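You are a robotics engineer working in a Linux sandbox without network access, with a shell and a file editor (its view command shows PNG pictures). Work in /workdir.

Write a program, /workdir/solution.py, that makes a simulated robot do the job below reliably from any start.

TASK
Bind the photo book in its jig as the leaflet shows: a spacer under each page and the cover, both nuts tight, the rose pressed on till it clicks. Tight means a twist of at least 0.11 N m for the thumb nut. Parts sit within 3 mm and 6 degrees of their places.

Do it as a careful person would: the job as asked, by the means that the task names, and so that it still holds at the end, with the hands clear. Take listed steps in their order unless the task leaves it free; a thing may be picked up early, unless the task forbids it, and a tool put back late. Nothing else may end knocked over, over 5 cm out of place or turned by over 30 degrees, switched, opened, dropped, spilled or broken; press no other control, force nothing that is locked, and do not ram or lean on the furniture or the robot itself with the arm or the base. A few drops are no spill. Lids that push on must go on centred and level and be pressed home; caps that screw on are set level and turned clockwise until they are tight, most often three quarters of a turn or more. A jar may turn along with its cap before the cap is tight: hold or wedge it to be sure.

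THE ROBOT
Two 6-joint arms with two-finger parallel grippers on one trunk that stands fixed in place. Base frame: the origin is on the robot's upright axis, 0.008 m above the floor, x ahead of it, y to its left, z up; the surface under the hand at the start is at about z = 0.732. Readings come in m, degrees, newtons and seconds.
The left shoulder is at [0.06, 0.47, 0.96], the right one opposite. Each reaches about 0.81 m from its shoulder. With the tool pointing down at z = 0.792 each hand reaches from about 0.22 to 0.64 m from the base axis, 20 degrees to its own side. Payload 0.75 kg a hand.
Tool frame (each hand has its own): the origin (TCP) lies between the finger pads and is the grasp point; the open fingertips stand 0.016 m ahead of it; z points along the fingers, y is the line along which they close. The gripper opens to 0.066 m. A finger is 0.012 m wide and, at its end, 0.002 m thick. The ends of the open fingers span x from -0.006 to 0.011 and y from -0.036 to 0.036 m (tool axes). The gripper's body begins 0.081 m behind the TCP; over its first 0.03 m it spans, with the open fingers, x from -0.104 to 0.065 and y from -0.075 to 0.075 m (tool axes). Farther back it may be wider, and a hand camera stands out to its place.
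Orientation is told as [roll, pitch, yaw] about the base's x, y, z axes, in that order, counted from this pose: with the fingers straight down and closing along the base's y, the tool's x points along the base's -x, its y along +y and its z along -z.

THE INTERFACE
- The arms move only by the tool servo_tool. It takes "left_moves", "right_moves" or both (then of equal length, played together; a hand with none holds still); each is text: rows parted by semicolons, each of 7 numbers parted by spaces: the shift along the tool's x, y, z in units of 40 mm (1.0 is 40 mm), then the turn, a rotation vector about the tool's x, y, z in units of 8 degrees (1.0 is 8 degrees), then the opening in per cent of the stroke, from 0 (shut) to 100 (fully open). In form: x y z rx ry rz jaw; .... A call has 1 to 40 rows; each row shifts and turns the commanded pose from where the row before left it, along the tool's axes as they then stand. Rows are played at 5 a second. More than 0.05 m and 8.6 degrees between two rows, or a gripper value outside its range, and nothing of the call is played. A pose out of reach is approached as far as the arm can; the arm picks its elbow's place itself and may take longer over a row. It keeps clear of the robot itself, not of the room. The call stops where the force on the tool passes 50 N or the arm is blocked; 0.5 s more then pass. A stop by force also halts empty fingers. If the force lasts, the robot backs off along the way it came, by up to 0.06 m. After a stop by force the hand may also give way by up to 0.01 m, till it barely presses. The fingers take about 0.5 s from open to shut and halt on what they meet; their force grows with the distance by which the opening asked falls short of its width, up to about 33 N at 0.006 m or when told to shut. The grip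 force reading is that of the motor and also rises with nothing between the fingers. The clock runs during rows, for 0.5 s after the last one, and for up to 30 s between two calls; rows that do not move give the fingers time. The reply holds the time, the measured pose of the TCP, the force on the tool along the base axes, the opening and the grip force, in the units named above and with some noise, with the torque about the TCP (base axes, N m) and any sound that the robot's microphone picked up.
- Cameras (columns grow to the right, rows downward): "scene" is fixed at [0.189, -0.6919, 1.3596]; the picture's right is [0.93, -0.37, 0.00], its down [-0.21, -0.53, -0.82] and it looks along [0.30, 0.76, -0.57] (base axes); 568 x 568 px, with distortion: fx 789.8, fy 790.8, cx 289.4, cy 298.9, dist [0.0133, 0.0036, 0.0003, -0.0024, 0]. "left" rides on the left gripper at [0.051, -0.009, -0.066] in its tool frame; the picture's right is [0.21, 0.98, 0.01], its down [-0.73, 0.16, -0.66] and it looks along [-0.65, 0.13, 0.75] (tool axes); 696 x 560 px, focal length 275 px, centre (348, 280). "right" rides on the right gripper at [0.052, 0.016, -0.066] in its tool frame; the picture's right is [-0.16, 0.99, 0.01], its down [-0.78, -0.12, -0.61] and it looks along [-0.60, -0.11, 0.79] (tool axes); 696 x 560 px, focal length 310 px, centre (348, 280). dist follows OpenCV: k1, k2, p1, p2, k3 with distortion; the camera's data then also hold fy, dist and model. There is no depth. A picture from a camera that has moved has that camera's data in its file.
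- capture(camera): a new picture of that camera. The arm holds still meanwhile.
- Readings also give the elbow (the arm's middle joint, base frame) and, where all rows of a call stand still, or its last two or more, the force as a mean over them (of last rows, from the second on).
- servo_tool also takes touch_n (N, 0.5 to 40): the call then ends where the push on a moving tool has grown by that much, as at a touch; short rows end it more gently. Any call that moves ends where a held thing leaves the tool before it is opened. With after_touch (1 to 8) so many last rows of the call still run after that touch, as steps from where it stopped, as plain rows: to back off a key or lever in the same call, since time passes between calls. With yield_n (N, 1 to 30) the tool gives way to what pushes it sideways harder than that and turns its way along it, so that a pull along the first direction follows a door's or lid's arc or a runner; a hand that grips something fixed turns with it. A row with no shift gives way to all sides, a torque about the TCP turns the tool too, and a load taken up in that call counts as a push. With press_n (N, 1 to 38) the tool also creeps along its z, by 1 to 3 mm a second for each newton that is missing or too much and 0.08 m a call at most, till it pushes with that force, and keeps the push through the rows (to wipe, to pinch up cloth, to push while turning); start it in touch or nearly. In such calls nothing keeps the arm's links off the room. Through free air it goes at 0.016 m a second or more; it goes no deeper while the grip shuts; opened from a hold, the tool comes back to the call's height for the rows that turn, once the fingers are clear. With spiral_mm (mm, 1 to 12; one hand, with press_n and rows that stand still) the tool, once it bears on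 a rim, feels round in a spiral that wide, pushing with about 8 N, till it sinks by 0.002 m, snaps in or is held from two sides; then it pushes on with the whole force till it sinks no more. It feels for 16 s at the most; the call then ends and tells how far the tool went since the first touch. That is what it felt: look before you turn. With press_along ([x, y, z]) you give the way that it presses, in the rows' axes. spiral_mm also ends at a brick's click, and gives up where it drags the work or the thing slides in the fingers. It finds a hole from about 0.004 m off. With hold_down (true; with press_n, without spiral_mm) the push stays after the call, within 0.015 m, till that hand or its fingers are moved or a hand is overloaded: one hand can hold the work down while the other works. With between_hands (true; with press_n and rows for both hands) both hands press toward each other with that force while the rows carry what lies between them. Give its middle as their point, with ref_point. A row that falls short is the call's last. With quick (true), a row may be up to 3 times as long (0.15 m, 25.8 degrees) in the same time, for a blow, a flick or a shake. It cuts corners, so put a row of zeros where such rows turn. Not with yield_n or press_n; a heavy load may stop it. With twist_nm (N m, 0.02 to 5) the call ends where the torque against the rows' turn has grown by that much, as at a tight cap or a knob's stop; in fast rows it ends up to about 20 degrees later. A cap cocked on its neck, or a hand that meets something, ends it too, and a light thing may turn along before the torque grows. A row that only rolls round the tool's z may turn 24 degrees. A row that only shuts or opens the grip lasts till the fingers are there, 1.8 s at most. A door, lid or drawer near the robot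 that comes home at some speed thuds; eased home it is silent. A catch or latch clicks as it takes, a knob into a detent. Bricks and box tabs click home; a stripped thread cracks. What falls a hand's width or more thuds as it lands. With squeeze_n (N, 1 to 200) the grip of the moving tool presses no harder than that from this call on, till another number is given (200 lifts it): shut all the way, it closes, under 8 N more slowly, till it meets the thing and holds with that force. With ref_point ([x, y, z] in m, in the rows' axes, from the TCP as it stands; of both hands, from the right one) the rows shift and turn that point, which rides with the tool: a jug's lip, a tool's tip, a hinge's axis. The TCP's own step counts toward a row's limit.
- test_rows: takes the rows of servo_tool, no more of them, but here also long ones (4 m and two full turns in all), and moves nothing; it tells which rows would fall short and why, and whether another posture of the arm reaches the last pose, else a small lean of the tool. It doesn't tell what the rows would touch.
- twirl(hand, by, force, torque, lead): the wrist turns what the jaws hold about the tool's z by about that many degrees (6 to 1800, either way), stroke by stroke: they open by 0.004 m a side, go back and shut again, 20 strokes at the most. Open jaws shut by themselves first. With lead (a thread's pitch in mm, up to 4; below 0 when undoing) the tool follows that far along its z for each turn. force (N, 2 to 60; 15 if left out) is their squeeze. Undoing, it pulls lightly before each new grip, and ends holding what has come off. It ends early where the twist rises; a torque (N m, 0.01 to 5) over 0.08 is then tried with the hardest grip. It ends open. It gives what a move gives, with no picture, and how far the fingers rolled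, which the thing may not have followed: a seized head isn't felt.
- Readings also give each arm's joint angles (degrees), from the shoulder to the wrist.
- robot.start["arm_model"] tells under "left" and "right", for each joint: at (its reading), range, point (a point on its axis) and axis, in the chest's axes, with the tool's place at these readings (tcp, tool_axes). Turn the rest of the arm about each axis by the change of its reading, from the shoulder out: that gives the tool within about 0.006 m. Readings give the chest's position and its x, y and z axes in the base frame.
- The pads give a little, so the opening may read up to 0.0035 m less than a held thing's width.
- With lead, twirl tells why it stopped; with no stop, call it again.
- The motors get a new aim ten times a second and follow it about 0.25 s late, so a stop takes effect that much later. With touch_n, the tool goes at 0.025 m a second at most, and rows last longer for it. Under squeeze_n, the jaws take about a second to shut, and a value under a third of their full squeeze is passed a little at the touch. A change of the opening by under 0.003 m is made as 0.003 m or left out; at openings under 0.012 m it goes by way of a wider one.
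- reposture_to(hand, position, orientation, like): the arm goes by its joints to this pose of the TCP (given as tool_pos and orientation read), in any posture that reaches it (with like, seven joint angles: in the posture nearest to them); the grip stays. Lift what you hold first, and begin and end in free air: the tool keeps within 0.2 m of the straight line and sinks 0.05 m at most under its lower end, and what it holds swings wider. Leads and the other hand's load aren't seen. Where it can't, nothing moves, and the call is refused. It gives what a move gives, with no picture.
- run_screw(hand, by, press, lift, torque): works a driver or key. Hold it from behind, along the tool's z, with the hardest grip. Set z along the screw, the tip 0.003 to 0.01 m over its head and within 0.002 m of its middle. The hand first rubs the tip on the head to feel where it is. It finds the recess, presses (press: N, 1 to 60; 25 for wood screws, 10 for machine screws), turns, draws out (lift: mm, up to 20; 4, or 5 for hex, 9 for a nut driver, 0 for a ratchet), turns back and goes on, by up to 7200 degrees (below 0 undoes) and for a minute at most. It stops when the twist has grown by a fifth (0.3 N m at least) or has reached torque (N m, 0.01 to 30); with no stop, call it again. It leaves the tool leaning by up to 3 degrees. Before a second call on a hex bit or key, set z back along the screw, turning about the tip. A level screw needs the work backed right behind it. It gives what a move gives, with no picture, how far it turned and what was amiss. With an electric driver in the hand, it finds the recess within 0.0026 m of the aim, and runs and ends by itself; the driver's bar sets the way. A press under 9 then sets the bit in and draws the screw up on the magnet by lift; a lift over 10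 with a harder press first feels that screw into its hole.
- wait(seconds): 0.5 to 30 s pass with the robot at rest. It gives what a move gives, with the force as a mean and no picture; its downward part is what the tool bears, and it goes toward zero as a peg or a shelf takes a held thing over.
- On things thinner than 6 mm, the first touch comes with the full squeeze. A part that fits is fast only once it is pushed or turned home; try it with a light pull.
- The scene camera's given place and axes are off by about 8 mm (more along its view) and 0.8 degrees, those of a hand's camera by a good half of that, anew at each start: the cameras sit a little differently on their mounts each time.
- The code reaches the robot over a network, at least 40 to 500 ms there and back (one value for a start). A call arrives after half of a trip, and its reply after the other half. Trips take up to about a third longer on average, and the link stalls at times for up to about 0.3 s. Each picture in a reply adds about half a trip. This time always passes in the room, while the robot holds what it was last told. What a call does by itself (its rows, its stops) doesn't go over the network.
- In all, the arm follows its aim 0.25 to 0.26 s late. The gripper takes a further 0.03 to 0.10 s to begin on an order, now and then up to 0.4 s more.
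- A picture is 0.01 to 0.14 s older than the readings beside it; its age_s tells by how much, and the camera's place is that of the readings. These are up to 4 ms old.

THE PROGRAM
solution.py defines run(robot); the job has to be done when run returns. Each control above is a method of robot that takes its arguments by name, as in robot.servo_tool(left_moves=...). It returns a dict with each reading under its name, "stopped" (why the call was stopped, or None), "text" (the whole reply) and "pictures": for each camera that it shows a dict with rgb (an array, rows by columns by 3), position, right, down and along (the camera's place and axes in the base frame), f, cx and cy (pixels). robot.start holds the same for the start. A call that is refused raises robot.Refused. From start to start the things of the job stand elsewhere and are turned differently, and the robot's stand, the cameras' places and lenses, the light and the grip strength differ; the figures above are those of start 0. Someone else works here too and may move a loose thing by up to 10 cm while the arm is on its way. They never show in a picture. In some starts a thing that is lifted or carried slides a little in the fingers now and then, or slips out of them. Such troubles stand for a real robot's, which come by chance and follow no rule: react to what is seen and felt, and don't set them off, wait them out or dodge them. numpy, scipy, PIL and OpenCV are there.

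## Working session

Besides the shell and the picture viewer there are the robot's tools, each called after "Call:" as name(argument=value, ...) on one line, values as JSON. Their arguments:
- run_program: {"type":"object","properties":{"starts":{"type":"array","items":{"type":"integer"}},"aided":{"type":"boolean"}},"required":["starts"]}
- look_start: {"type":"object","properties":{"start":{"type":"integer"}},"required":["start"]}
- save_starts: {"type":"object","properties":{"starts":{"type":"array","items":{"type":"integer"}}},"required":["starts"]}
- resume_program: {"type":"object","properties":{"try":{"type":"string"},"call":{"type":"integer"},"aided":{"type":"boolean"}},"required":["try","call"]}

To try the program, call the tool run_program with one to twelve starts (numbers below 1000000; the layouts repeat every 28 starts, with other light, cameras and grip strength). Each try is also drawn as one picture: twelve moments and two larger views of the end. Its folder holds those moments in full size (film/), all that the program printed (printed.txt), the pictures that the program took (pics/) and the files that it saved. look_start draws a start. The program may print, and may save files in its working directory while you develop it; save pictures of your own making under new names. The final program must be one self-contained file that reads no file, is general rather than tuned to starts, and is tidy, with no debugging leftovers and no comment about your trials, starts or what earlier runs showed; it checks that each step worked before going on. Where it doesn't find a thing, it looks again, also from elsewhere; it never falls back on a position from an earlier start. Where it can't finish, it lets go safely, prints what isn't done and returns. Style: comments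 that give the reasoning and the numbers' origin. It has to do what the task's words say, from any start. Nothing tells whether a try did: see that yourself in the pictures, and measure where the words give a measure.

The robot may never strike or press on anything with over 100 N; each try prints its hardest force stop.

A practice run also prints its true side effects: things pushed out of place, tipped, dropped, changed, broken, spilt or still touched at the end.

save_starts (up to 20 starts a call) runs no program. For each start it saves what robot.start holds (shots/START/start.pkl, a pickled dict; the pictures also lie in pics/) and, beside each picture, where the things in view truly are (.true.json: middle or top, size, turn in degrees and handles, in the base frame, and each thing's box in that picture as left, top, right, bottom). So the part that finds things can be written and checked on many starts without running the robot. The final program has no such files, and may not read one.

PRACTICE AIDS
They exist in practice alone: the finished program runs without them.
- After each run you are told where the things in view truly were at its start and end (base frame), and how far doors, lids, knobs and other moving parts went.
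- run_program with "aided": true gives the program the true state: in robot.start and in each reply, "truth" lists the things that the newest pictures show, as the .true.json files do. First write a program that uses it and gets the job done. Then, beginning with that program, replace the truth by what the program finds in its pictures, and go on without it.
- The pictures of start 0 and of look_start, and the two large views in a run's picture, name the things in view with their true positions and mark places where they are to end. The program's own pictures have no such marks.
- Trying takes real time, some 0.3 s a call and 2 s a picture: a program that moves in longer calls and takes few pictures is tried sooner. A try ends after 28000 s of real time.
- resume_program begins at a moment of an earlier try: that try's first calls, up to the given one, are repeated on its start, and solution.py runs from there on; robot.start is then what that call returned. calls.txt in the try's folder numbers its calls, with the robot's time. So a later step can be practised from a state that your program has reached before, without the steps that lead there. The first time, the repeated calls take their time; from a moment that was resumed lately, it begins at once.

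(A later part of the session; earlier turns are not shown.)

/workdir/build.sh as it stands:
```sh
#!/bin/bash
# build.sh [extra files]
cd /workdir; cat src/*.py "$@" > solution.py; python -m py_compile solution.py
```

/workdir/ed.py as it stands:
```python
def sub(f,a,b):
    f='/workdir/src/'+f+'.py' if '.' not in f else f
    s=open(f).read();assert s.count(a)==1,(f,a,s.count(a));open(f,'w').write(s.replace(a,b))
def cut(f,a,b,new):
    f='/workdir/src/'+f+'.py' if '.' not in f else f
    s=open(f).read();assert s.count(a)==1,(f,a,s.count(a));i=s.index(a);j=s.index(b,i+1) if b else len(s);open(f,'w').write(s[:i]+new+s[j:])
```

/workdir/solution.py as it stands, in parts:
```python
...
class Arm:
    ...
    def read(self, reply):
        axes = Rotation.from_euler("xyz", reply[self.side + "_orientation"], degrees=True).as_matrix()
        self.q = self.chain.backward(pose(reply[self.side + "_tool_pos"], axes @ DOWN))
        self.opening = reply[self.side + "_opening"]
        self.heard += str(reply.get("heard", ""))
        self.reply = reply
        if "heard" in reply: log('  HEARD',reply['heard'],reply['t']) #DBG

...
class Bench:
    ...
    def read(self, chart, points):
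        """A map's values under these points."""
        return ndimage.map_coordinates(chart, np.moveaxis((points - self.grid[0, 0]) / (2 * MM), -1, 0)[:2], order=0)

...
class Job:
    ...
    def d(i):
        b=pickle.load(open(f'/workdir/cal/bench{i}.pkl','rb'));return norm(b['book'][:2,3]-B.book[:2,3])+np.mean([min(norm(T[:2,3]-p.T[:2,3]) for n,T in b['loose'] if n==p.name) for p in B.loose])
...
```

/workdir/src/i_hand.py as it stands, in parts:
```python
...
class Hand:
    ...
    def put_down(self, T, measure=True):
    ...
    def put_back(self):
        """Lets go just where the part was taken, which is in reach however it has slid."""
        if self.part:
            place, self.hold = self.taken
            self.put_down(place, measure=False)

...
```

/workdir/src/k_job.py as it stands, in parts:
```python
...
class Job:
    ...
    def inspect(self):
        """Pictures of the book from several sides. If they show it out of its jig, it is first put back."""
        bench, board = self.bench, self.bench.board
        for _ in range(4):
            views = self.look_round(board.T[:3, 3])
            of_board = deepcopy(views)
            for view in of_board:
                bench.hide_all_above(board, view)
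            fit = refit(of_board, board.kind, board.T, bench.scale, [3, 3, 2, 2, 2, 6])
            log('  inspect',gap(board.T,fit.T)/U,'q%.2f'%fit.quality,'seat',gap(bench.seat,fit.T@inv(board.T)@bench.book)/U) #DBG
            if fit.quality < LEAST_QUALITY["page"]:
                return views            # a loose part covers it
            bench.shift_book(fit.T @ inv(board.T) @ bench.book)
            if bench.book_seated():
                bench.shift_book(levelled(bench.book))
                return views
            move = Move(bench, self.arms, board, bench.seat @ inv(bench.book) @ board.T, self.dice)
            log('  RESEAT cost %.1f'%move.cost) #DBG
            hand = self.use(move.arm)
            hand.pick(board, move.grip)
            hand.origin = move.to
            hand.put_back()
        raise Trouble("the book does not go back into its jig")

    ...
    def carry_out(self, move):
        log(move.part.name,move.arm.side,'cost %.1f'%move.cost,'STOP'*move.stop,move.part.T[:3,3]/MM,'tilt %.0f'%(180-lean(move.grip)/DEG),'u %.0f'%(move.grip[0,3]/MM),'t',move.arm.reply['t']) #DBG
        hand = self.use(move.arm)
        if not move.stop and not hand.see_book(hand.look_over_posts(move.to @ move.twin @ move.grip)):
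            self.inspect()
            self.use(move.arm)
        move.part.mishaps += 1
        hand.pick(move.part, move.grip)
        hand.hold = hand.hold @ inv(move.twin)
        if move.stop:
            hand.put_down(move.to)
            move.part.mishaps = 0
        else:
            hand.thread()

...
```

```bash
cd /workdir && cat > chk.py <<'E'
import ast,builtins,dis,types,re
s=open('/workdir/solution.py').read();c=compile(s,'s','exec');loads=set();defs=set(dir(builtins));attrs=set();sets=set()
def w(c):
    for i in dis.get_instructions(c):
        if i.opname in('LOAD_GLOBAL','LOAD_NAME'): loads.add(i.argval)
        if i.opname in('STORE_NAME','STORE_GLOBAL'): defs.add(i.argval)
        if i.opname=='LOAD_ATTR': attrs.add(i.argval)
        if i.opname=='STORE_ATTR': sets.add(i.argval)
    for k in c.co_consts:
        if isinstance(k,types.CodeType): w(k)
w(c);print('undefined',loads-defs);print('unused',{d for d in defs-set(dir(builtins))-loads-attrs if d[:2]!='__'},sets-attrs)
import numpy as np,cv2,scipy.ndimage as nd,scipy.fft as ff
from scipy.spatial.transform import Rotation as R
print('attrs?',attrs-sets-defs-set(sum(map(dir,(np,np.ndarray,np.linalg,np.random,np.random.Generator,cv2,nd,ff,R,list,dict,str)),[])))
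E
python chk.py
```

```text
undefined set()
unused {'run', 'truth', 'extra', 'restore'} {'origin', 'angle', 'done'}
attrs? {'csr_matrix', 'exists', 'start', 'pt', '__dict__', 'trainIdx', 'path', 'servo_tool', 'flock', 'malloc_trim', 'compute', 'queryIdx', 'equations', 'knnMatch', 'detect', 'capture', 'register', 'LOCK_EX', 'Refused', 'toarray', 'CDLL'}
```

```bash
cd /workdir && python - <<'E'
from ed import *
sub('k_job','''            hand.origin = move.to
            hand.put_back()
''','''            hand.put_down(move.to)
''')
E
./build.sh h.py inj.py && python chk.py | head -2; (while true; do free -m | awk '/Mem/{print $3}'; sleep 20; done > mem.txt 2>&1 &) ; echo ok
```

```text
undefined set()
unused {'restore', 'extra', 'truth', 'run'} {'done', 'angle'}
ok
```

Call:
run_program(starts=[1,3,6,9,10,13,16,33,45,32,39,43])

```text
start 1: the program ran to its end; ended at 374 s after 140 calls; force stops 0; side effects: none; picture: runs/032_start1/film.png
truly, at the start (base frame, m): spacer strip middle [0.304, 0.11, 0.747], turned 4.0 degrees; book page middle [0.415, -0.174, 0.759], turned -82.0 degrees; spacer strip middle [0.318, 0.07, 0.757], turned 5.0 degrees; book page middle [0.501, -0.154, 0.759], turned 98.0 degrees; spacer strip middle [0.32, 0.008, 0.757], turned 13.0 degrees; book page middle [0.312, 0.203, 0.758], turned -95.0 degrees; spacer strip middle [0.324, -0.013, 0.757], turned 13.0 degrees; book page middle [0.488, 0.176, 0.758], turned -105.0 degrees; spacer strip middle [0.324, -0.044, 0.757], turned 2.0 degrees; book cover middle [0.399, 0.191, 0.759], turned -113.0 degrees; thumb nut middle [0.564, 0.179, 0.751], turned -67.0 degrees; thumb nut middle [0.57, -0.108, 0.751], turned -112.0 degrees; rose button middle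 [0.571, -0.028, 0.753], turned 43.0 degrees; board rest middle [0.324, -0.002, 0.75], turned 4.0 degrees; board rest middle [0.459, -0.163, 0.75], turned -79.0 degrees; pink mailer left inner wall middle [0.389, -0.288, 0.747], turned to -0.0 degrees (shut 90.0, open 0.0)
truly, at the end (base frame, m): spacer strip middle [0.304, 0.11, 0.747], turned 4.0 degrees; book page middle [0.415, -0.174, 0.759], turned -82.0 degrees; book page middle [0.501, -0.154, 0.759], turned 98.0 degrees; book page middle [0.312, 0.203, 0.758], turned -95.0 degrees; book page middle [0.488, 0.176, 0.758], turned -105.0 degrees; spacer strip middle [0.324, -0.044, 0.757], turned 2.0 degrees; book cover middle [0.399, 0.191, 0.759], turned -113.0 degrees; thumb nut middle [0.57, -0.108, 0.751], turned -112.0 degrees; rose button middle [0.571, -0.028, 0.753], turned 43.0 degrees; shop counter middle [0.302, 0.451, 0.761], turned -59.0 degrees; pink mailer front wall middle [0.304, -0.461, 0.747], turned to 0.0 degrees (shut 90.0, open 0.0); dress form middle [0.295, 0.36, 0.763], turned -70.0 degrees; rose pot middle [0.384, 0.388, 0.76], turned -135.0 degrees; pink mailer left front ear middle [0.309, -0.365, 0.747], turned to -0.0 degrees (shut 90.0, open 0.0); pink mailer middle [0.383, -0.464, 0.747], turned -92.0 degrees; chimney middle [0.411, 0.464, 0.761], turned -37.0 degrees
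truly, parts that move: pink mailer left inner wall turns from 90 (shut) to 0 (open) degrees: -0 at the start, -0 to -0 on the way, -0 at the end; pink mailer left wall top turns from 90 (shut) to 0 (open) degrees: -0 at the start, -0 to -0 on the way, -0 at the end; pink mailer front wall turns from 90 (shut) to 0 (open) degrees: 0 at the start, 0 to 0 on the way, 0 at the end; pink mailer left front ear turns from 90 (shut) to 0 (open) degrees: -0 at the start, -0 to -0 on the way, -0 at the end
Looking again, since the leaflet's order of the pages is not clear.
Looking again, since the leaflet's order of the pages is not clear.
Looking again, since the leaflet's order of the pages is not clear.
Not done: the whole book (3 tries at it failed).

start 3: the program ran to its end; ended at 2192 s after 1155 calls; force stops 0; side effects: none; picture: runs/032_start3/film.png
truly, at the start (base frame, m): spacer strip middle [0.303, 0.149, 0.744], turned -5.0 degrees; book page middle [0.499, 0.214, 0.747], turned -105.0 degrees; spacer strip middle [0.301, 0.107, 0.744], turned -13.0 degrees; book page middle [0.312, -0.163, 0.746], turned 88.0 degrees; spacer strip middle [0.292, 0.022, 0.744], turned -18.0 degrees; book page middle [0.399, -0.171, 0.746], turned -87.0 degrees; spacer strip middle [0.279, -0.013, 0.743], turned -9.0 degrees; book page middle [0.583, 0.2, 0.747], turned -105.0 degrees; spacer strip middle [0.271, -0.062, 0.74], turned -9.0 degrees; book cover middle [0.402, 0.234, 0.747], turned 75.0 degrees; thumb nut middle [0.494, -0.202, 0.739], turned -74.0 degrees; thumb nut middle [0.502, -0.097, 0.739], turned 133.0 degrees; rose button middle [0.424, 0.119, 0.741], turned 120.0 degrees; board rest middle [0.36, -0.167, 0.737], turned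 -97.0 degrees; board rest middle [0.317, 0.054, 0.738], turned 0.0 degrees; book back board middle [0.456, 0.013, 0.756], turned -92.0 degrees
truly, at the end (base frame, m): book page middle [0.456, 0.014, 0.743], turned -91.0 degrees; book page middle [0.456, 0.014, 0.75], turned -92.0 degrees; book page middle [0.456, 0.014, 0.757], turned -92.0 degrees; book page middle [0.456, 0.014, 0.764], turned -92.0 degrees; book cover middle [0.456, 0.014, 0.771], turned -92.0 degrees; thumb nut middle [0.475, -0.023, 0.776], turned -20.0 degrees; thumb nut middle [0.477, 0.049, 0.776], turned 67.0 degrees; rose button middle [0.448, 0.014, 0.779], turned -137.0 degrees; shop counter middle [0.333, 0.386, 0.748], turned -77.0 degrees; pink mailer middle [0.323, -0.471, 0.734], turned -93.0 degrees; pink mailer front wall middle [0.244, -0.467, 0.734], turned to 0.0 degrees (shut 90.0, open 0.0); chimney middle [0.416, 0.439, 0.749], turned -101.0 degrees; pink mailer left outer wall middle [0.328, -0.363, 0.734], turned to -0.0 degrees (shut 90.0, open 0.0); pink mailer left front ear middle [0.25, -0.371, 0.734], turned to -0.0 degrees (shut 90.0, open 0.0); rose pot middle [0.423, 0.383, 0.747], turned -77.0 degrees; pink mailer back wall middle [0.402, -0.476, 0.734], turned to -0.0 degrees (shut 90.0, open 0.0)
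truly, parts that move: pink mailer left inner wall turns from 90 (shut) to 0 (open) degrees: -0 at the start, -0 to -0 on the way, -0 at the end; pink mailer left wall top turns from 90 (shut) to 0 (open) degrees: -0 at the start, -0 to -0 on the way, -0 at the end; pink mailer front wall turns from 90 (shut) to 0 (open) degrees: 0 at the start, 0 to 0 on the way, 0 at the end; pink mailer left outer wall turns from 90 (shut) to 0 (open) degrees: -0 at the start, -0 to -0 on the way, -0 at the end; pink mailer left front ear turns from 90 (shut) to 0 (open) degrees: -0 at the start, -0 to -0 on the way, -0 at the end; pink mailer left lid wing turns from 90 (shut) to 0 (open) degrees: 0 at the start, 0 to 0 on the way, 0 at the end; pink mailer left back ear turns from 90 (shut) to 0 (open) degrees: 0 at the start, 0 to 0 on the way, 0 at the end; pink mailer back wall turns from 90 (shut) to 0 (open) degrees: -0 at the start, -0 to -0 on the way, -0 at the end
The book is bound: both nuts are tight and the rose has clicked.

start 6: the program ran to its end; ended at 2640 s after 1469 calls; force stops 0; side effects: none; picture: runs/032_start6/film.png
truly, at the start (base frame, m): spacer strip middle [0.321, 0.085, 0.746], turned 10.0 degrees; book page middle [0.589, 0.162, 0.758], turned -84.0 degrees; spacer strip middle [0.335, 0.037, 0.756], turned 18.0 degrees; book page middle [0.425, 0.183, 0.758], turned -88.0 degrees; spacer strip middle [0.344, 0.017, 0.756], turned 25.0 degrees; book page middle [0.538, -0.191, 0.758], turned -99.0 degrees; spacer strip middle [0.341, -0.032, 0.756], turned -1.0 degrees; book page middle [0.508, 0.175, 0.758], turned -92.0 degrees; spacer strip middle [0.357, -0.068, 0.756], turned 8.0 degrees; book cover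 middle [0.43, -0.194, 0.758], turned -104.0 degrees; thumb nut middle [0.62, -0.063, 0.75], turned -117.0 degrees; thumb nut middle [0.422, 0.026, 0.75], turned -135.0 degrees; rose button middle [0.502, -0.081, 0.752], turned 68.0 degrees; board rest middle [0.49, -0.189, 0.75], turned -94.0 degrees; pink mailer left inner wall middle [0.364, -0.367, 0.746], turned to -0.0 degrees (shut 90.0, open 0.0); pink mailer left wall top middle [0.373, -0.399, 0.746], turned to -0.0 degrees (shut 90.0, open 0.0)
truly, at the end (base frame, m): book page middle [0.502, 0.0, 0.754], turned -91.0 degrees; book page middle [0.502, 0.001, 0.761], turned -91.0 degrees; book page middle [0.503, 0.002, 0.767], turned -91.0 degrees; book page middle [0.503, 0.002, 0.774], turned -91.0 degrees; book cover middle [0.502, 0.001, 0.781], turned -91.0 degrees; thumb nut middle [0.522, 0.035, 0.786], turned 104.0 degrees; thumb nut middle [0.521, -0.033, 0.786], turned 121.0 degrees; rose button middle [0.495, 0.001, 0.788], turned 34.0 degrees; pink mailer left front ear middle [0.31, -0.465, 0.746], turned to -0.0 degrees (shut 90.0, open 0.0); shop counter middle [0.381, 0.436, 0.761], turned -138.0 degrees; pink mailer left outer wall middle [0.382, -0.432, 0.746], turned to -0.0 degrees (shut 90.0, open 0.0); pink mailer left wall top middle [0.373, -0.399, 0.746], turned to -0.0 degrees (shut 90.0, open 0.0); dress form middle [0.369, 0.355, 0.761], turned -33.0 degrees; pink mailer left inner wall middle [0.364, -0.367, 0.746], turned to -0.0 degrees (shut 90.0, open 0.0); pink mailer front wall middle [0.336, -0.558, 0.746], turned to 0.0 degrees (shut 90.0, open 0.0); chimney middle [0.463, 0.443, 0.762], turned -122.0 degrees
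truly, parts that move: pink mailer left inner wall turns from 90 (shut) to 0 (open) degrees: -0 at the start, -0 to -0 on the way, -0 at the end; pink mailer left wall top turns from 90 (shut) to 0 (open) degrees: -0 at the start, -0 to -0 on the way, -0 at the end; pink mailer left front ear turns from 90 (shut) to 0 (open) degrees: -0 at the start, -0 to -0 on the way, -0 at the end; pink mailer left outer wall turns from 90 (shut) to 0 (open) degrees: -0 at the start, -0 to -0 on the way, -0 at the end; pink mailer left lid wing turns from 90 (shut) to 0 (open) degrees: 0 at the start, 0 to 0 on the way, 0 at the end; pink mailer front wall turns from 90 (shut) to 0 (open) degrees: 0 at the start, 0 to 0 on the way, 0 at the end
Looking again, since the fingers did not get down beside the part.
The book is bound: both nuts are tight and the rose has clicked.

start 9: the program ran to its end; ended at 2009 s after 1006 calls; force stops 0; side effects: none; picture: runs/032_start9/film.png
truly, at the start (base frame, m): spacer strip middle [0.347, 0.021, 0.756], turned 16.0 degrees; book page middle [0.458, -0.22, 0.757], turned -82.0 degrees; spacer strip middle [0.349, -0.032, 0.756], turned 10.0 degrees; book page middle [0.376, -0.243, 0.757], turned 103.0 degrees; spacer strip middle [0.34, -0.052, 0.756], turned 10.0 degrees; book page middle [0.411, 0.118, 0.757], turned 83.0 degrees; spacer strip middle [0.353, -0.085, 0.756], turned 11.0 degrees; book page middle [0.486, 0.122, 0.757], turned -95.0 degrees; spacer strip middle [0.357, -0.147, 0.756], turned 7.0 degrees; book cover middle [0.331, 0.12, 0.757], turned 90.0 degrees; thumb nut middle [0.585, -0.205, 0.75], turned 38.0 degrees; thumb nut middle [0.551, -0.071, 0.75], turned -53.0 degrees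; rose button middle [0.6, -0.15, 0.752], turned 53.0 degrees; board rest middle [0.407, 0.117, 0.748], turned -88.0 degrees; board rest middle [0.416, -0.235, 0.749], turned -72.0 degrees; dress form middle [0.286, 0.287, 0.76], turned -75.0 degrees
truly, at the end (base frame, m): spacer strip middle [0.505, -0.04, 0.762], turned 96.0 degrees; book page middle [0.485, -0.041, 0.754], turned -84.0 degrees; spacer strip middle [0.505, -0.04, 0.769], turned 96.0 degrees; book page middle [0.486, -0.042, 0.761], turned -84.0 degrees; spacer strip middle [0.505, -0.039, 0.776], turned -84.0 degrees; book page middle [0.485, -0.041, 0.768], turned -84.0 degrees; book page middle [0.485, -0.041, 0.775], turned -84.0 degrees; book cover middle [0.486, -0.041, 0.782], turned -84.0 degrees; thumb nut middle [0.508, -0.075, 0.787], turned 99.0 degrees; thumb nut middle [0.501, -0.004, 0.787], turned -162.0 degrees; rose button middle [0.478, -0.042, 0.789], turned 98.0 degrees; chimney middle [0.348, 0.368, 0.761], turned -130.0 degrees; pink mailer left inner wall middle [0.324, -0.425, 0.745], turned to -0.0 degrees (shut 90.0, open 0.0); pink mailer left wall top middle [0.336, -0.455, 0.745], turned to -0.0 degrees (shut 90.0, open 0.0); pink mailer left outer wall middle [0.348, -0.487, 0.745], turned to -0.0 degrees (shut 90.0, open 0.0); shop counter middle [0.294, 0.337, 0.759], turned -26.0 degrees
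truly, parts that move: pink mailer left inner wall turns from 90 (shut) to 0 (open) degrees: -0 at the start, -0 to -0 on the way, -0 at the end; pink mailer left wall top turns from 90 (shut) to 0 (open) degrees: -0 at the start, -0 to -0 on the way, -0 at the end; pink mailer left outer wall turns from 90 (shut) to 0 (open) degrees: -0 at the start, -0 to -0 on the way, -0 at the end
The book is bound: both nuts are tight and the rose has clicked.

start 10: the program ran to its end; ended at 359 s after 148 calls; force stops 0; side effects: none; picture: runs/032_start10/film.png
truly, at the start (base frame, m): spacer strip middle [0.374, -0.008, 0.739], turned 1.0 degrees; book page middle [0.563, 0.072, 0.744], turned 72.0 degrees; spacer strip middle [0.375, -0.054, 0.739], turned 1.0 degrees; book page middle [0.511, -0.308, 0.744], turned -105.0 degrees; spacer strip middle [0.384, -0.104, 0.738], turned -18.0 degrees; book page middle [0.422, -0.307, 0.744], turned -110.0 degrees; spacer strip middle [0.388, -0.15, 0.738], turned 12.0 degrees; book page middle [0.473, 0.098, 0.744], turned -109.0 degrees; spacer strip middle [0.384, -0.171, 0.738], turned 10.0 degrees; book cover middle [0.397, 0.127, 0.744], turned 77.0 degrees; thumb nut middle [0.608, -0.215, 0.736], turned 177.0 degrees; thumb nut middle [0.585, -0.102, 0.736], turned 20.0 degrees; rose button middle [0.609, -0.296, 0.738], turned 179.0 degrees; board rest middle [0.464, -0.308, 0.736], turned -96.0 degrees; pink mailer left inner wall middle [0.456, -0.438, 0.732], turned to -0.0 degrees (shut 90.0, open 0.0); lace reel middle [0.561, -0.449, 0.739], turned 159.0 degrees
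truly, at the end (base frame, m): spacer strip middle [0.538, -0.12, 0.735], turned 84.0 degrees; book page middle [0.59, 0.067, 0.744], turned 65.0 degrees; spacer strip middle [0.375, -0.054, 0.739], turned 1.0 degrees; book page middle [0.511, -0.308, 0.744], turned -105.0 degrees; spacer strip middle [0.384, -0.104, 0.738], turned -18.0 degrees; book page middle [0.422, -0.307, 0.744], turned -110.0 degrees; spacer strip middle [0.388, -0.15, 0.738], turned 12.0 degrees; book page middle [0.474, 0.098, 0.744], turned -109.0 degrees; spacer strip middle [0.384, -0.171, 0.738], turned 10.0 degrees; book cover middle [0.397, 0.127, 0.744], turned 77.0 degrees; thumb nut middle [0.608, -0.215, 0.736], turned 177.0 degrees; thumb nut middle [0.585, -0.102, 0.736], turned 20.0 degrees; rose button middle [0.609, -0.296, 0.738], turned 179.0 degrees; pink mailer left front ear middle [0.348, -0.465, 0.732], turned to -0.0 degrees (shut 90.0, open 0.0); pink mailer front wall middle [0.297, -0.546, 0.732], turned to 0.0 degrees (shut 90.0, open 0.0); pink mailer left outer wall middle [0.421, -0.495, 0.732], turned to -0.0 degrees (shut 90.0, open 0.0)
truly, parts that move: pink mailer left inner wall turns from 90 (shut) to 0 (open) degrees: -0 at the start, -0 to -0 on the way, -0 at the end; pink mailer left front ear turns from 90 (shut) to 0 (open) degrees: -0 at the start, -0 to -0 on the way, -0 at the end; pink mailer front wall turns from 90 (shut) to 0 (open) degrees: 0 at the start, 0 to 0 on the way, 0 at the end; pink mailer left outer wall turns from 90 (shut) to 0 (open) degrees: -0 at the start, -0 to -0 on the way, -0 at the end
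Looking again, since the fingers did not close on the part.
Looking again, since no hand can take the pink part as it seems to lie.
Looking again, since no hand can take the pink part as it seems to lie.
Looking again, since no hand can take the pink part as it seems to lie.
Looking again, since no hand can take the pink part as it seems to lie.
Looking again, since no hand can take the pink part as it seems to lie.
Looking again, since no hand can take the pink part as it seems to lie.
Not done: pink, spacer, blue, spacer, yellow, spacer, green, spacer, cover, nut, nut, rose (7 tries at it failed).

start 13: the program ran to its end; ended at 309 s after 138 calls; force stops 0; side effects: none; picture: runs/032_start13/film.png
truly, at the start (base frame, m): spacer strip middle [0.264, 0.041, 0.752], turned -10.0 degrees; book page middle [0.222, 0.186, 0.752], turned -99.0 degrees; spacer strip middle [0.265, -0.011, 0.752], turned 9.0 degrees; book page middle [0.3, 0.174, 0.752], turned 84.0 degrees; spacer strip middle [0.262, -0.057, 0.752], turned -16.0 degrees; book page middle [0.296, -0.274, 0.753], turned 115.0 degrees; spacer strip middle [0.252, -0.093, 0.75], turned 0.0 degrees; book page middle [0.384, -0.248, 0.753], turned 95.0 degrees; spacer strip middle [0.253, -0.144, 0.747], turned -1.0 degrees; book cover middle [0.389, 0.157, 0.753], turned 67.0 degrees; thumb nut middle [0.513, 0.003, 0.745], turned -11.0 degrees; thumb nut middle [0.524, -0.131, 0.745], turned 80.0 degrees; rose button middle [0.348, -0.111, 0.747], turned -11.0 degrees; board rest middle [0.303, 0.173, 0.744], turned -103.0 degrees; dress form middle [0.291, 0.308, 0.755], turned -72.0 degrees; rose pot middle [0.34, 0.318, 0.754], turned -83.0 degrees
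truly, at the end (base frame, m): spacer strip middle [0.264, 0.041, 0.752], turned -9.0 degrees; book page middle [0.212, 0.172, 0.752], turned -89.0 degrees; spacer strip middle [0.265, -0.011, 0.752], turned 9.0 degrees; book page middle [0.3, 0.174, 0.752], turned 84.0 degrees; spacer strip middle [0.262, -0.057, 0.752], turned -16.0 degrees; book page middle [0.296, -0.274, 0.753], turned 115.0 degrees; book page middle [0.384, -0.248, 0.753], turned 95.0 degrees; spacer strip middle [0.253, -0.144, 0.747], turned -1.0 degrees; thumb nut middle [0.524, -0.131, 0.745], turned 80.0 degrees; rose button middle [0.348, -0.111, 0.747], turned -11.0 degrees; chimney middle [0.334, 0.391, 0.754], turned -59.0 degrees; shop counter middle [0.257, 0.377, 0.756], turned -64.0 degrees; shop base middle [0.318, 0.519, 0.746], turned -94.0 degrees; pink mailer left front ear middle [0.262, -0.415, 0.74], turned to -0.0 degrees (shut 90.0, open 0.0); pink mailer left outer wall middle [0.341, -0.417, 0.74], turned to -0.0 degrees (shut 90.0, open 0.0); rose pot middle [0.401, 0.381, 0.754], turned -139.0 degrees
truly, parts that move: pink mailer left inner wall turns from 90 (shut) to 0 (open) degrees: -0 at the start, -0 to -0 on the way, -0 at the end; pink mailer left outer wall turns from 90 (shut) to 0 (open) degrees: -0 at the start, -0 to -0 on the way, -0 at the end; pink mailer left wall top turns from 90 (shut) to 0 (open) degrees: -0 at the start, -0 to -0 on the way, -0 at the end; pink mailer left front ear turns from 90 (shut) to 0 (open) degrees: -0 at the start, -0 to -0 on the way, -0 at the end
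Looking again, since the left arm stopped short: out of reach.
Looking again, since the left arm stopped short: out of reach.
Looking again, since the fingers did not close on the part.
Also, the left arm stopped short: out of reach.
Looking again, since the left arm stopped short: out of reach.
Looking again, since the left arm stopped short: out of reach.
Looking again, since the left arm stopped short: out of reach.
Looking again, since the left arm stopped short: out of reach.
Not done: pink, spacer, blue, spacer, yellow, spacer, green, spacer, cover, nut, nut, rose (7 tries at it failed).

start 16: the program ran to its end; ended at 2352 s after 1345 calls; force stops 0; side effects: none; picture: runs/032_start16/film.png
truly, at the start (base frame, m): spacer strip middle [0.372, 0.101, 0.751], turned -1.0 degrees; book page middle [0.476, -0.188, 0.752], turned -56.0 degrees; spacer strip middle [0.374, 0.019, 0.751], turned -15.0 degrees; book page middle [0.366, 0.217, 0.753], turned 78.0 degrees; spacer strip middle [0.363, -0.016, 0.751], turned 5.0 degrees; book page middle [0.396, -0.23, 0.752], turned -36.0 degrees; spacer strip middle [0.39, -0.046, 0.751], turned 18.0 degrees; book page middle [0.551, 0.212, 0.753], turned 87.0 degrees; spacer strip middle [0.376, -0.115, 0.741], turned -1.0 degrees; book cover middle [0.452, 0.215, 0.754], turned 90.0 degrees; thumb nut middle [0.618, 0.038, 0.745], turned 130.0 degrees; thumb nut middle [0.594, -0.004, 0.745], turned 51.0 degrees; rose button middle [0.48, -0.072, 0.747], turned 87.0 degrees; board rest middle [0.374, 0.015, 0.744], turned -2.0 degrees; board rest middle [0.436, -0.206, 0.744], turned -63.0 degrees; dress form middle [0.355, 0.348, 0.755], turned -126.0 degrees
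truly, at the end (base frame, m): book page middle [0.476, -0.188, 0.752], turned -56.0 degrees; spacer strip middle [0.535, 0.016, 0.749], turned -85.0 degrees; book page middle [0.366, 0.217, 0.753], turned 78.0 degrees; spacer strip middle [0.364, -0.007, 0.751], turned 4.0 degrees; book page middle [0.396, -0.23, 0.752], turned -36.0 degrees; spacer strip middle [0.394, -0.041, 0.751], turned 14.0 degrees; book page middle [0.551, 0.212, 0.753], turned 87.0 degrees; spacer strip middle [0.376, -0.115, 0.741], turned -1.0 degrees; book cover middle [0.452, 0.215, 0.754], turned 90.0 degrees; thumb nut middle [0.299, 0.226, 0.745], turned -76.0 degrees; rose button middle [0.48, -0.072, 0.747], turned 87.0 degrees; shop counter middle [0.335, 0.4, 0.755], turned -49.0 degrees; dress form middle [0.355, 0.348, 0.755], turned -126.0 degrees; pink mailer left front ear middle [0.401, -0.417, 0.74], turned to -0.0 degrees (shut 90.0, open 0.0); chimney middle [0.455, 0.451, 0.755], turned -63.0 degrees; pink mailer front wall middle [0.423, -0.511, 0.74], turned to 0.0 degrees (shut 90.0, open 0.0)
truly, parts that move: pink mailer left inner wall turns from 90 (shut) to 0 (open) degrees: -0 at the start, -0 to -0 on the way, -0 at the end; pink mailer left front ear turns from 90 (shut) to 0 (open) degrees: -0 at the start, -0 to -0 on the way, -0 at the end; pink mailer front wall turns from 90 (shut) to 0 (open) degrees: 0 at the start, 0 to 0 on the way, 0 at the end; pink mailer left outer wall turns from 90 (shut) to 0 (open) degrees: -0 at the start, -0 to -0 on the way, -0 at the end
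Looking again, since the part did not go on.
Looking again, since the part did not go on.
Looking again, since the part did not go on.
Looking again, since the part did not go on.
Looking again, since the fingers did not get down beside the part.
Looking again, since the part did not go on.
Looking again, since the part did not go on.
Not done: spacer, pink, spacer, blue, spacer, yellow, spacer, green, spacer, cover, nut, nut, rose (7 tries at it failed).

start 33: the program ran to its end; ended at 1904 s after 1173 calls; force stops 0; side effects: none; picture: runs/032_start33/film.png
truly, at the start (base frame, m): spacer strip middle [0.32, 0.131, 0.752], turned 23.0 degrees; book page middle [0.464, -0.161, 0.754], turned 114.0 degrees; spacer strip middle [0.336, 0.065, 0.752], turned 7.0 degrees; book page middle [0.317, 0.249, 0.753], turned 96.0 degrees; spacer strip middle [0.338, 0.001, 0.752], turned -3.0 degrees; book page middle [0.379, -0.165, 0.754], turned 110.0 degrees; spacer strip middle [0.345, -0.031, 0.752], turned 18.0 degrees; book page middle [0.479, 0.212, 0.753], turned 91.0 degrees; spacer strip middle [0.36, -0.055, 0.752], turned 28.0 degrees; book cover middle [0.396, 0.255, 0.753], turned -89.0 degrees; thumb nut middle [0.273, -0.251, 0.745], turned -26.0 degrees; thumb nut middle [0.578, -0.067, 0.745], turned 120.0 degrees; rose button middle [0.525, 0.154, 0.747], turned 92.0 degrees; rose pot middle [0.399, 0.372, 0.756], turned -36.0 degrees; chimney middle [0.397, 0.429, 0.756], turned -98.0 degrees; rose pot middle [0.448, 0.449, 0.756], turned -57.0 degrees
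truly, at the end (base frame, m): book page middle [0.467, 0.025, 0.75], turned -86.0 degrees; book page middle [0.467, 0.024, 0.756], turned -86.0 degrees; spacer strip middle [0.485, 0.026, 0.757], turned 94.0 degrees; book page middle [0.467, 0.025, 0.763], turned -86.0 degrees; spacer strip middle [0.485, 0.026, 0.764], turned -86.0 degrees; book page middle [0.467, 0.025, 0.769], turned -86.0 degrees; spacer strip middle [0.485, 0.026, 0.77], turned 94.0 degrees; book cover middle [0.466, 0.025, 0.776], turned -86.0 degrees; thumb nut middle [0.488, -0.008, 0.781], turned -13.0 degrees; thumb nut middle [0.483, 0.06, 0.781], turned 10.0 degrees; rose button middle [0.458, 0.024, 0.783], turned -160.0 degrees; shop counter middle [0.274, 0.399, 0.754], turned -120.0 degrees; pink mailer left front ear middle [0.319, -0.443, 0.741], turned to -0.0 degrees (shut 90.0, open 0.0); dress form middle [0.305, 0.358, 0.756], turned -45.0 degrees; rose pot middle [0.399, 0.372, 0.756], turned -36.0 degrees; pink mailer front wall middle [0.317, -0.539, 0.741], turned to 0.0 degrees (shut 90.0, open 0.0)
truly, parts that move: pink mailer left inner wall turns from 90 (shut) to 0 (open) degrees: -0 at the start, -0 to -0 on the way, -0 at the end; pink mailer left front ear turns from 90 (shut) to 0 (open) degrees: -0 at the start, -0 to -0 on the way, -0 at the end; pink mailer front wall turns from 90 (shut) to 0 (open) degrees: 0 at the start, 0 to 0 on the way, 0 at the end; pink mailer left outer wall turns from 90 (shut) to 0 (open) degrees: -0 at the start, -0 to -0 on the way, -0 at the end; pink mailer left wall top turns from 90 (shut) to 0 (open) degrees: -0 at the start, -0 to -0 on the way, -0 at the end
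The book is bound: both nuts are tight and the rose has clicked.

start 45: the program ran to its end; ended at 1422 s after 872 calls; force stops 0; side effects: none; picture: runs/032_start45/film.png
truly, at the start (base frame, m): spacer strip middle [0.287, 0.198, 0.746], turned -7.0 degrees; book page middle [0.526, 0.259, 0.748], turned 73.0 degrees; spacer strip middle [0.292, 0.164, 0.746], turned 9.0 degrees; book page middle [0.43, 0.281, 0.748], turned -110.0 degrees; spacer strip middle [0.298, 0.089, 0.746], turned 16.0 degrees; book page middle [0.429, -0.093, 0.748], turned -74.0 degrees; spacer strip middle [0.299, 0.045, 0.746], turned 8.0 degrees; book page middle [0.339, 0.291, 0.748], turned 83.0 degrees; spacer strip middle [0.301, 0.021, 0.746], turned 1.0 degrees; book cover middle [0.345, -0.126, 0.748], turned -70.0 degrees; thumb nut middle [0.506, -0.058, 0.74], turned 112.0 degrees; thumb nut middle [0.262, -0.048, 0.74], turned -142.0 degrees; rose button middle [0.48, -0.025, 0.742], turned 53.0 degrees; board rest middle [0.429, 0.277, 0.739], turned -101.0 degrees; rose pot middle [0.376, 0.427, 0.749], turned -87.0 degrees; rose pot middle [0.427, 0.484, 0.749], turned -68.0 degrees
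truly, at the end (base frame, m): book page middle [0.44, 0.075, 0.744], turned -86.0 degrees; book page middle [0.44, 0.074, 0.751], turned -85.0 degrees; book page middle [0.44, 0.075, 0.757], turned -86.0 degrees; book page middle [0.44, 0.075, 0.764], turned -86.0 degrees; book cover middle [0.44, 0.075, 0.77], turned -86.0 degrees; thumb nut middle [0.456, 0.109, 0.775], turned 172.0 degrees; thumb nut middle [0.461, 0.043, 0.775], turned 70.0 degrees; rose button middle [0.433, 0.075, 0.777], turned -45.0 degrees; shop counter middle [0.257, 0.473, 0.75], turned -121.0 degrees; chimney middle [0.367, 0.505, 0.752], turned -45.0 degrees; rose pot middle [0.376, 0.427, 0.749], turned -87.0 degrees; dress form middle [0.276, 0.367, 0.751], turned -127.0 degrees; pink mailer right outer wall middle [0.297, -0.494, 0.736], turned to -0.0 degrees (shut 90.0, open 0.0); pink mailer middle [0.344, -0.395, 0.736], turned -116.0 degrees; pink mailer right front ear middle [0.232, -0.448, 0.736], turned to -0.0 degrees (shut 90.0, open 0.0); pink mailer right wall top middle [0.283, -0.524, 0.736], turned to -0.0 degrees (shut 90.0, open 0.0)
truly, parts that move: pink mailer left inner wall turns from 90 (shut) to 0 (open) degrees: -0 at the start, -0 to -0 on the way, -0 at the end; pink mailer left wall top turns from 90 (shut) to 0 (open) degrees: -0 at the start, -0 to -0 on the way, -0 at the end; pink mailer right front ear turns from 90 (shut) to 0 (open) degrees: -0 at the start, -0 to -0 on the way, -0 at the end; pink mailer front wall turns from 90 (shut) to 0 (open) degrees: 0 at the start, 0 to 0 on the way, 0 at the end; pink mailer back wall turns from 90 (shut) to 0 (open) degrees: -0 at the start, -0 to -0 on the way, -0 at the end; pink mailer left front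 ear turns from 90 (shut) to 0 (open) degrees: -0 at the start, -0 to -0 on the way, -0 at the end; pink mailer left outer wall turns from 90 (shut) to 0 (open) degrees: -0 at the start, -0 to -0 on the way, -0 at the end; pink mailer right outer wall turns from 90 (shut) to 0 (open) degrees: -0 at the start, -0 to -0 on the way, -0 at the end
Looking again, since the part is no longer where it was.
The book is bound: both nuts are tight and the rose has clicked.

start 32: the program ran to its end; ended at 1224 s after 685 calls; force stops 2, the hardest at 62 N; side effects: none; picture: runs/032_start32/film.png
truly, at the start (base frame, m): spacer strip middle [0.308, 0.045, 0.745], turned 1.0 degrees; book page middle [0.523, 0.164, 0.746], turned -97.0 degrees; spacer strip middle [0.322, 0.013, 0.745], turned 10.0 degrees; book page middle [0.324, -0.237, 0.747], turned -89.0 degrees; spacer strip middle [0.308, -0.063, 0.745], turned -2.0 degrees; book page middle [0.427, 0.182, 0.746], turned 83.0 degrees; spacer strip middle [0.313, -0.102, 0.745], turned 2.0 degrees; book page middle [0.338, 0.197, 0.746], turned -110.0 degrees; spacer strip middle [0.311, -0.144, 0.745], turned 21.0 degrees; book cover middle [0.424, -0.217, 0.747], turned 83.0 degrees; thumb nut middle [0.24, -0.212, 0.739], turned -65.0 degrees; thumb nut middle [0.503, -0.09, 0.739], turned 144.0 degrees; rose button middle [0.553, -0.118, 0.741], turned -178.0 degrees; board rest middle [0.31, -0.042, 0.738], turned 1.0 degrees; board rest middle [0.372, -0.222, 0.738], turned -75.0 degrees; book back board middle [0.437, -0.03, 0.756], turned -88.0 degrees
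truly, at the end (base frame, m): spacer strip middle [0.44, -0.032, 0.78], turned 84.0 degrees; book page middle [0.434, -0.033, 0.769], turned -96.0 degrees; spacer strip middle [0.432, -0.036, 0.781], turned 84.0 degrees; book page middle [0.426, -0.035, 0.77], turned -96.0 degrees; spacer strip middle [0.423, -0.045, 0.783], turned -96.0 degrees; book page middle [0.417, -0.044, 0.772], turned -96.0 degrees; spacer strip middle [0.436, -0.039, 0.749], turned -102.0 degrees; book page middle [0.369, -0.048, 0.743], turned -95.0 degrees; spacer strip middle [0.342, -0.014, 0.74], turned -89.0 degrees; book cover middle [0.424, -0.217, 0.747], turned 83.0 degrees; thumb nut middle [0.24, -0.212, 0.739], turned -65.0 degrees; thumb nut middle [0.503, -0.09, 0.739], turned 144.0 degrees; rose button middle [0.553, -0.118, 0.741], turned -178.0 degrees; pink mailer left wall top middle [0.312, -0.447, 0.734], turned to -0.0 degrees (shut 90.0, open 0.0); pink mailer left inner wall middle [0.302, -0.416, 0.734], turned to -0.0 degrees (shut 90.0, open 0.0); pink mailer left outer wall middle [0.322, -0.48, 0.734], turned to -0.0 degrees (shut 90.0, open 0.0)
truly, parts that move: pink mailer left wall top turns from 90 (shut) to 0 (open) degrees: -0 at the start, -0 to -0 on the way, -0 at the end; pink mailer left inner wall turns from 90 (shut) to 0 (open) degrees: -0 at the start, -0 to -0 on the way, -0 at the end; pink mailer left outer wall turns from 90 (shut) to 0 (open) degrees: -0 at the start, -0 to -0 on the way, -0 at the end
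Looking again, since the part is no longer where it was.
Looking again, since the part is no longer where it was.
Looking again, since the part is no longer where it was.
Looking again, since the part is no longer where it was.
Looking again, since a pose is out of the right arm's reach.
Looking again, since a pose is out of the right arm's reach.
Looking again, since the part is no longer where it was.
Looking again, since the fingers did not get down beside the part.
Looking again, since the fingers did not get down beside the part.
Looking again, since the part cannot be made out in the fingers.
Looking again, since no hand can take the spacer part as it seems to lie.
Looking again, since the left arm stopped short: stopped in row 2 (left hand): the force on the tool passed its limit at 56 N (the readings are from after the stop); the commanded pose is now the measured one.
Also, the left arm stopped short: stopped in row 16 (left hand): the force on the tool passed its limit at 62 N (the readings are from after the stop); the commanded pose is now the measured one.
Also, the part is no longer where it was.
Looking again, since no hand can take the spacer part as it seems to lie.
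Not done: spacer, cover, nut, nut, rose (7 tries at it failed).

start 39: the program ran to its end; ended at 2031 s after 1125 calls; force stops 0; side effects: none; picture: runs/032_start39/film.png
truly, at the start (base frame, m): spacer strip middle [0.371, -0.041, 0.753], turned 20.0 degrees; book page middle [0.517, -0.353, 0.755], turned 105.0 degrees; spacer strip middle [0.357, -0.081, 0.753], turned 16.0 degrees; book page middle [0.398, 0.067, 0.755], turned -89.0 degrees; spacer strip middle [0.379, -0.144, 0.753], turned 8.0 degrees; book page middle [0.588, 0.066, 0.755], turned 97.0 degrees; spacer strip middle [0.369, -0.187, 0.753], turned 5.0 degrees; book page middle [0.494, 0.061, 0.755], turned -82.0 degrees; spacer strip middle [0.373, -0.235, 0.751], turned 5.0 degrees; book cover middle [0.428, -0.366, 0.755], turned -68.0 degrees; thumb nut middle [0.316, -0.293, 0.747], turned 132.0 degrees; thumb nut middle [0.276, -0.184, 0.747], turned 170.0 degrees; rose button middle [0.614, -0.128, 0.749], turned 78.0 degrees; board rest middle [0.474, -0.366, 0.746], turned -73.0 degrees; pink mailer left inner wall middle [0.372, -0.503, 0.743], turned to -0.0 degrees (shut 90.0, open 0.0); lace reel middle [0.511, -0.498, 0.751], turned 136.0 degrees
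truly, at the end (base frame, m): spacer strip middle [0.523, -0.159, 0.773], turned 84.0 degrees; book page middle [0.504, -0.158, 0.751], turned -96.0 degrees; spacer strip middle [0.523, -0.159, 0.746], turned -95.0 degrees; book page middle [0.504, -0.158, 0.758], turned -96.0 degrees; spacer strip middle [0.523, -0.16, 0.753], turned 84.0 degrees; book page middle [0.504, -0.157, 0.765], turned -96.0 degrees; spacer strip middle [0.523, -0.159, 0.76], turned -96.0 degrees; book page middle [0.504, -0.157, 0.772], turned -96.0 degrees; spacer strip middle [0.524, -0.159, 0.766], turned -96.0 degrees; book cover middle [0.504, -0.157, 0.779], turned -95.0 degrees; thumb nut middle [0.526, -0.125, 0.784], turned -49.0 degrees; thumb nut middle [0.52, -0.194, 0.784], turned -2.0 degrees; rose button middle [0.497, -0.156, 0.786], turned 142.0 degrees; pink mailer left inner wall middle [0.372, -0.503, 0.743], turned to -0.0 degrees (shut 90.0, open 0.0); pink mailer left wall top middle [0.372, -0.536, 0.743], turned to -0.0 degrees (shut 90.0, open 0.0); pink mailer left front ear middle [0.295, -0.584, 0.743], turned to -0.0 degrees (shut 90.0, open 0.0)
truly, parts that move: pink mailer left inner wall turns from 90 (shut) to 0 (open) degrees: -0 at the start, -0 to -0 on the way, -0 at the end; pink mailer left wall top turns from 90 (shut) to 0 (open) degrees: -0 at the start, -0 to -0 on the way, -0 at the end; pink mailer left front ear turns from 90 (shut) to 0 (open) degrees: -0 at the start, -0 to -0 on the way, -0 at the end
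Looking again, since the part is not in the fingers.
Looking again, since the part is not in the fingers.
Looking again, since the part is not in the fingers.
Looking again, since the part is not in the fingers.
Looking again, since the part is not in the fingers.
Looking again, since the part is not in the fingers.
Looking again, since the part is not in the fingers.
Looking again, since the part is not in the fingers.
The book is bound: both nuts are tight and the rose has clicked.

start 43: the program ran to its end; ended at 2091 s after 1155 calls; force stops 0; side effects: none; picture: runs/032_start43/film.png
truly, at the start (base frame, m): spacer strip middle [0.291, -0.018, 0.745], turned -2.0 degrees; book page middle [0.321, 0.107, 0.745], turned -85.0 degrees; spacer strip middle [0.31, -0.064, 0.745], turned 28.0 degrees; book page middle [0.398, 0.105, 0.745], turned 100.0 degrees; spacer strip middle [0.304, -0.099, 0.745], turned 12.0 degrees; book page middle [0.478, 0.094, 0.745], turned -88.0 degrees; spacer strip middle [0.318, -0.126, 0.745], turned 17.0 degrees; book page middle [0.372, -0.299, 0.745], turned -95.0 degrees; spacer strip middle [0.323, -0.16, 0.745], turned 11.0 degrees; book cover middle [0.291, -0.287, 0.746], turned -93.0 degrees; thumb nut middle [0.482, -0.21, 0.738], turned 150.0 degrees; thumb nut middle [0.589, -0.199, 0.738], turned -84.0 degrees; rose button middle [0.573, -0.053, 0.74], turned -97.0 degrees; board rest middle [0.398, 0.102, 0.737], turned -93.0 degrees; board rest middle [0.327, -0.295, 0.737], turned -102.0 degrees; board rest middle [0.309, -0.094, 0.737], turned 10.0 degrees
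truly, at the end (base frame, m): book page middle [0.47, -0.136, 0.748], turned -26.0 degrees; book page middle [0.471, -0.135, 0.754], turned -26.0 degrees; book page middle [0.471, -0.133, 0.761], turned -26.0 degrees; spacer strip middle [0.48, -0.115, 0.764], turned -26.0 degrees; book page middle [0.472, -0.132, 0.767], turned -26.0 degrees; spacer strip middle [0.479, -0.116, 0.758], turned -27.0 degrees; book cover middle [0.472, -0.13, 0.774], turned -26.0 degrees; thumb nut middle [0.451, -0.097, 0.778], turned 126.0 degrees; pink mailer left inner wall middle [0.242, -0.448, 0.733], turned to -0.0 degrees (shut 90.0, open 0.0); pink mailer left wall top middle [0.248, -0.481, 0.733], turned to -0.0 degrees (shut 90.0, open 0.0); pink mailer left back ear middle [0.334, -0.512, 0.733], turned to 0.0 degrees (shut 90.0, open 0.0); pink mailer left outer wall middle [0.255, -0.514, 0.733], turned to -0.0 degrees (shut 90.0, open 0.0); pink mailer left lid wing middle [0.413, -0.504, 0.733], turned to 0.0 degrees (shut 90.0, open 0.0); pink mailer left front ear middle [0.18, -0.541, 0.733], turned to -0.0 degrees (shut 90.0, open 0.0); board rest middle [0.327, -0.295, 0.737], turned -102.0 degrees; pink mailer back wall middle [0.353, -0.606, 0.733], turned to -0.0 degrees (shut 90.0, open 0.0)
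truly, parts that move: pink mailer left inner wall turns from 90 (shut) to 0 (open) degrees: -0 at the start, -0 to -0 on the way, -0 at the end; pink mailer left wall top turns from 90 (shut) to 0 (open) degrees: -0 at the start, -0 to -0 on the way, -0 at the end; pink mailer left back ear turns from 90 (shut) to 0 (open) degrees: 0 at the start, 0 to 0 on the way, 0 at the end; pink mailer left outer wall turns from 90 (shut) to 0 (open) degrees: -0 at the start, -0 to -0 on the way, -0 at the end; pink mailer left lid wing turns from 90 (shut) to 0 (open) degrees: 0 at the start, 0 to 0 on the way, 0 at the end; pink mailer left front ear turns from 90 (shut) to 0 (open) degrees: -0 at the start, -0 to -0 on the way, -0 at the end; pink mailer back wall turns from 90 (shut) to 0 (open) degrees: -0 at the start, -0 to -0 on the way, -0 at the end
Looking again, since the book does not lie as it did.
Looking again, since the book does not lie as it did.
Looking again, since the book does not go back into its jig.
Looking again, since the book does not go back into its jig.
Looking again, since the part is no longer where it was.
Not done: nut, rose (4 tries at it failed).
```

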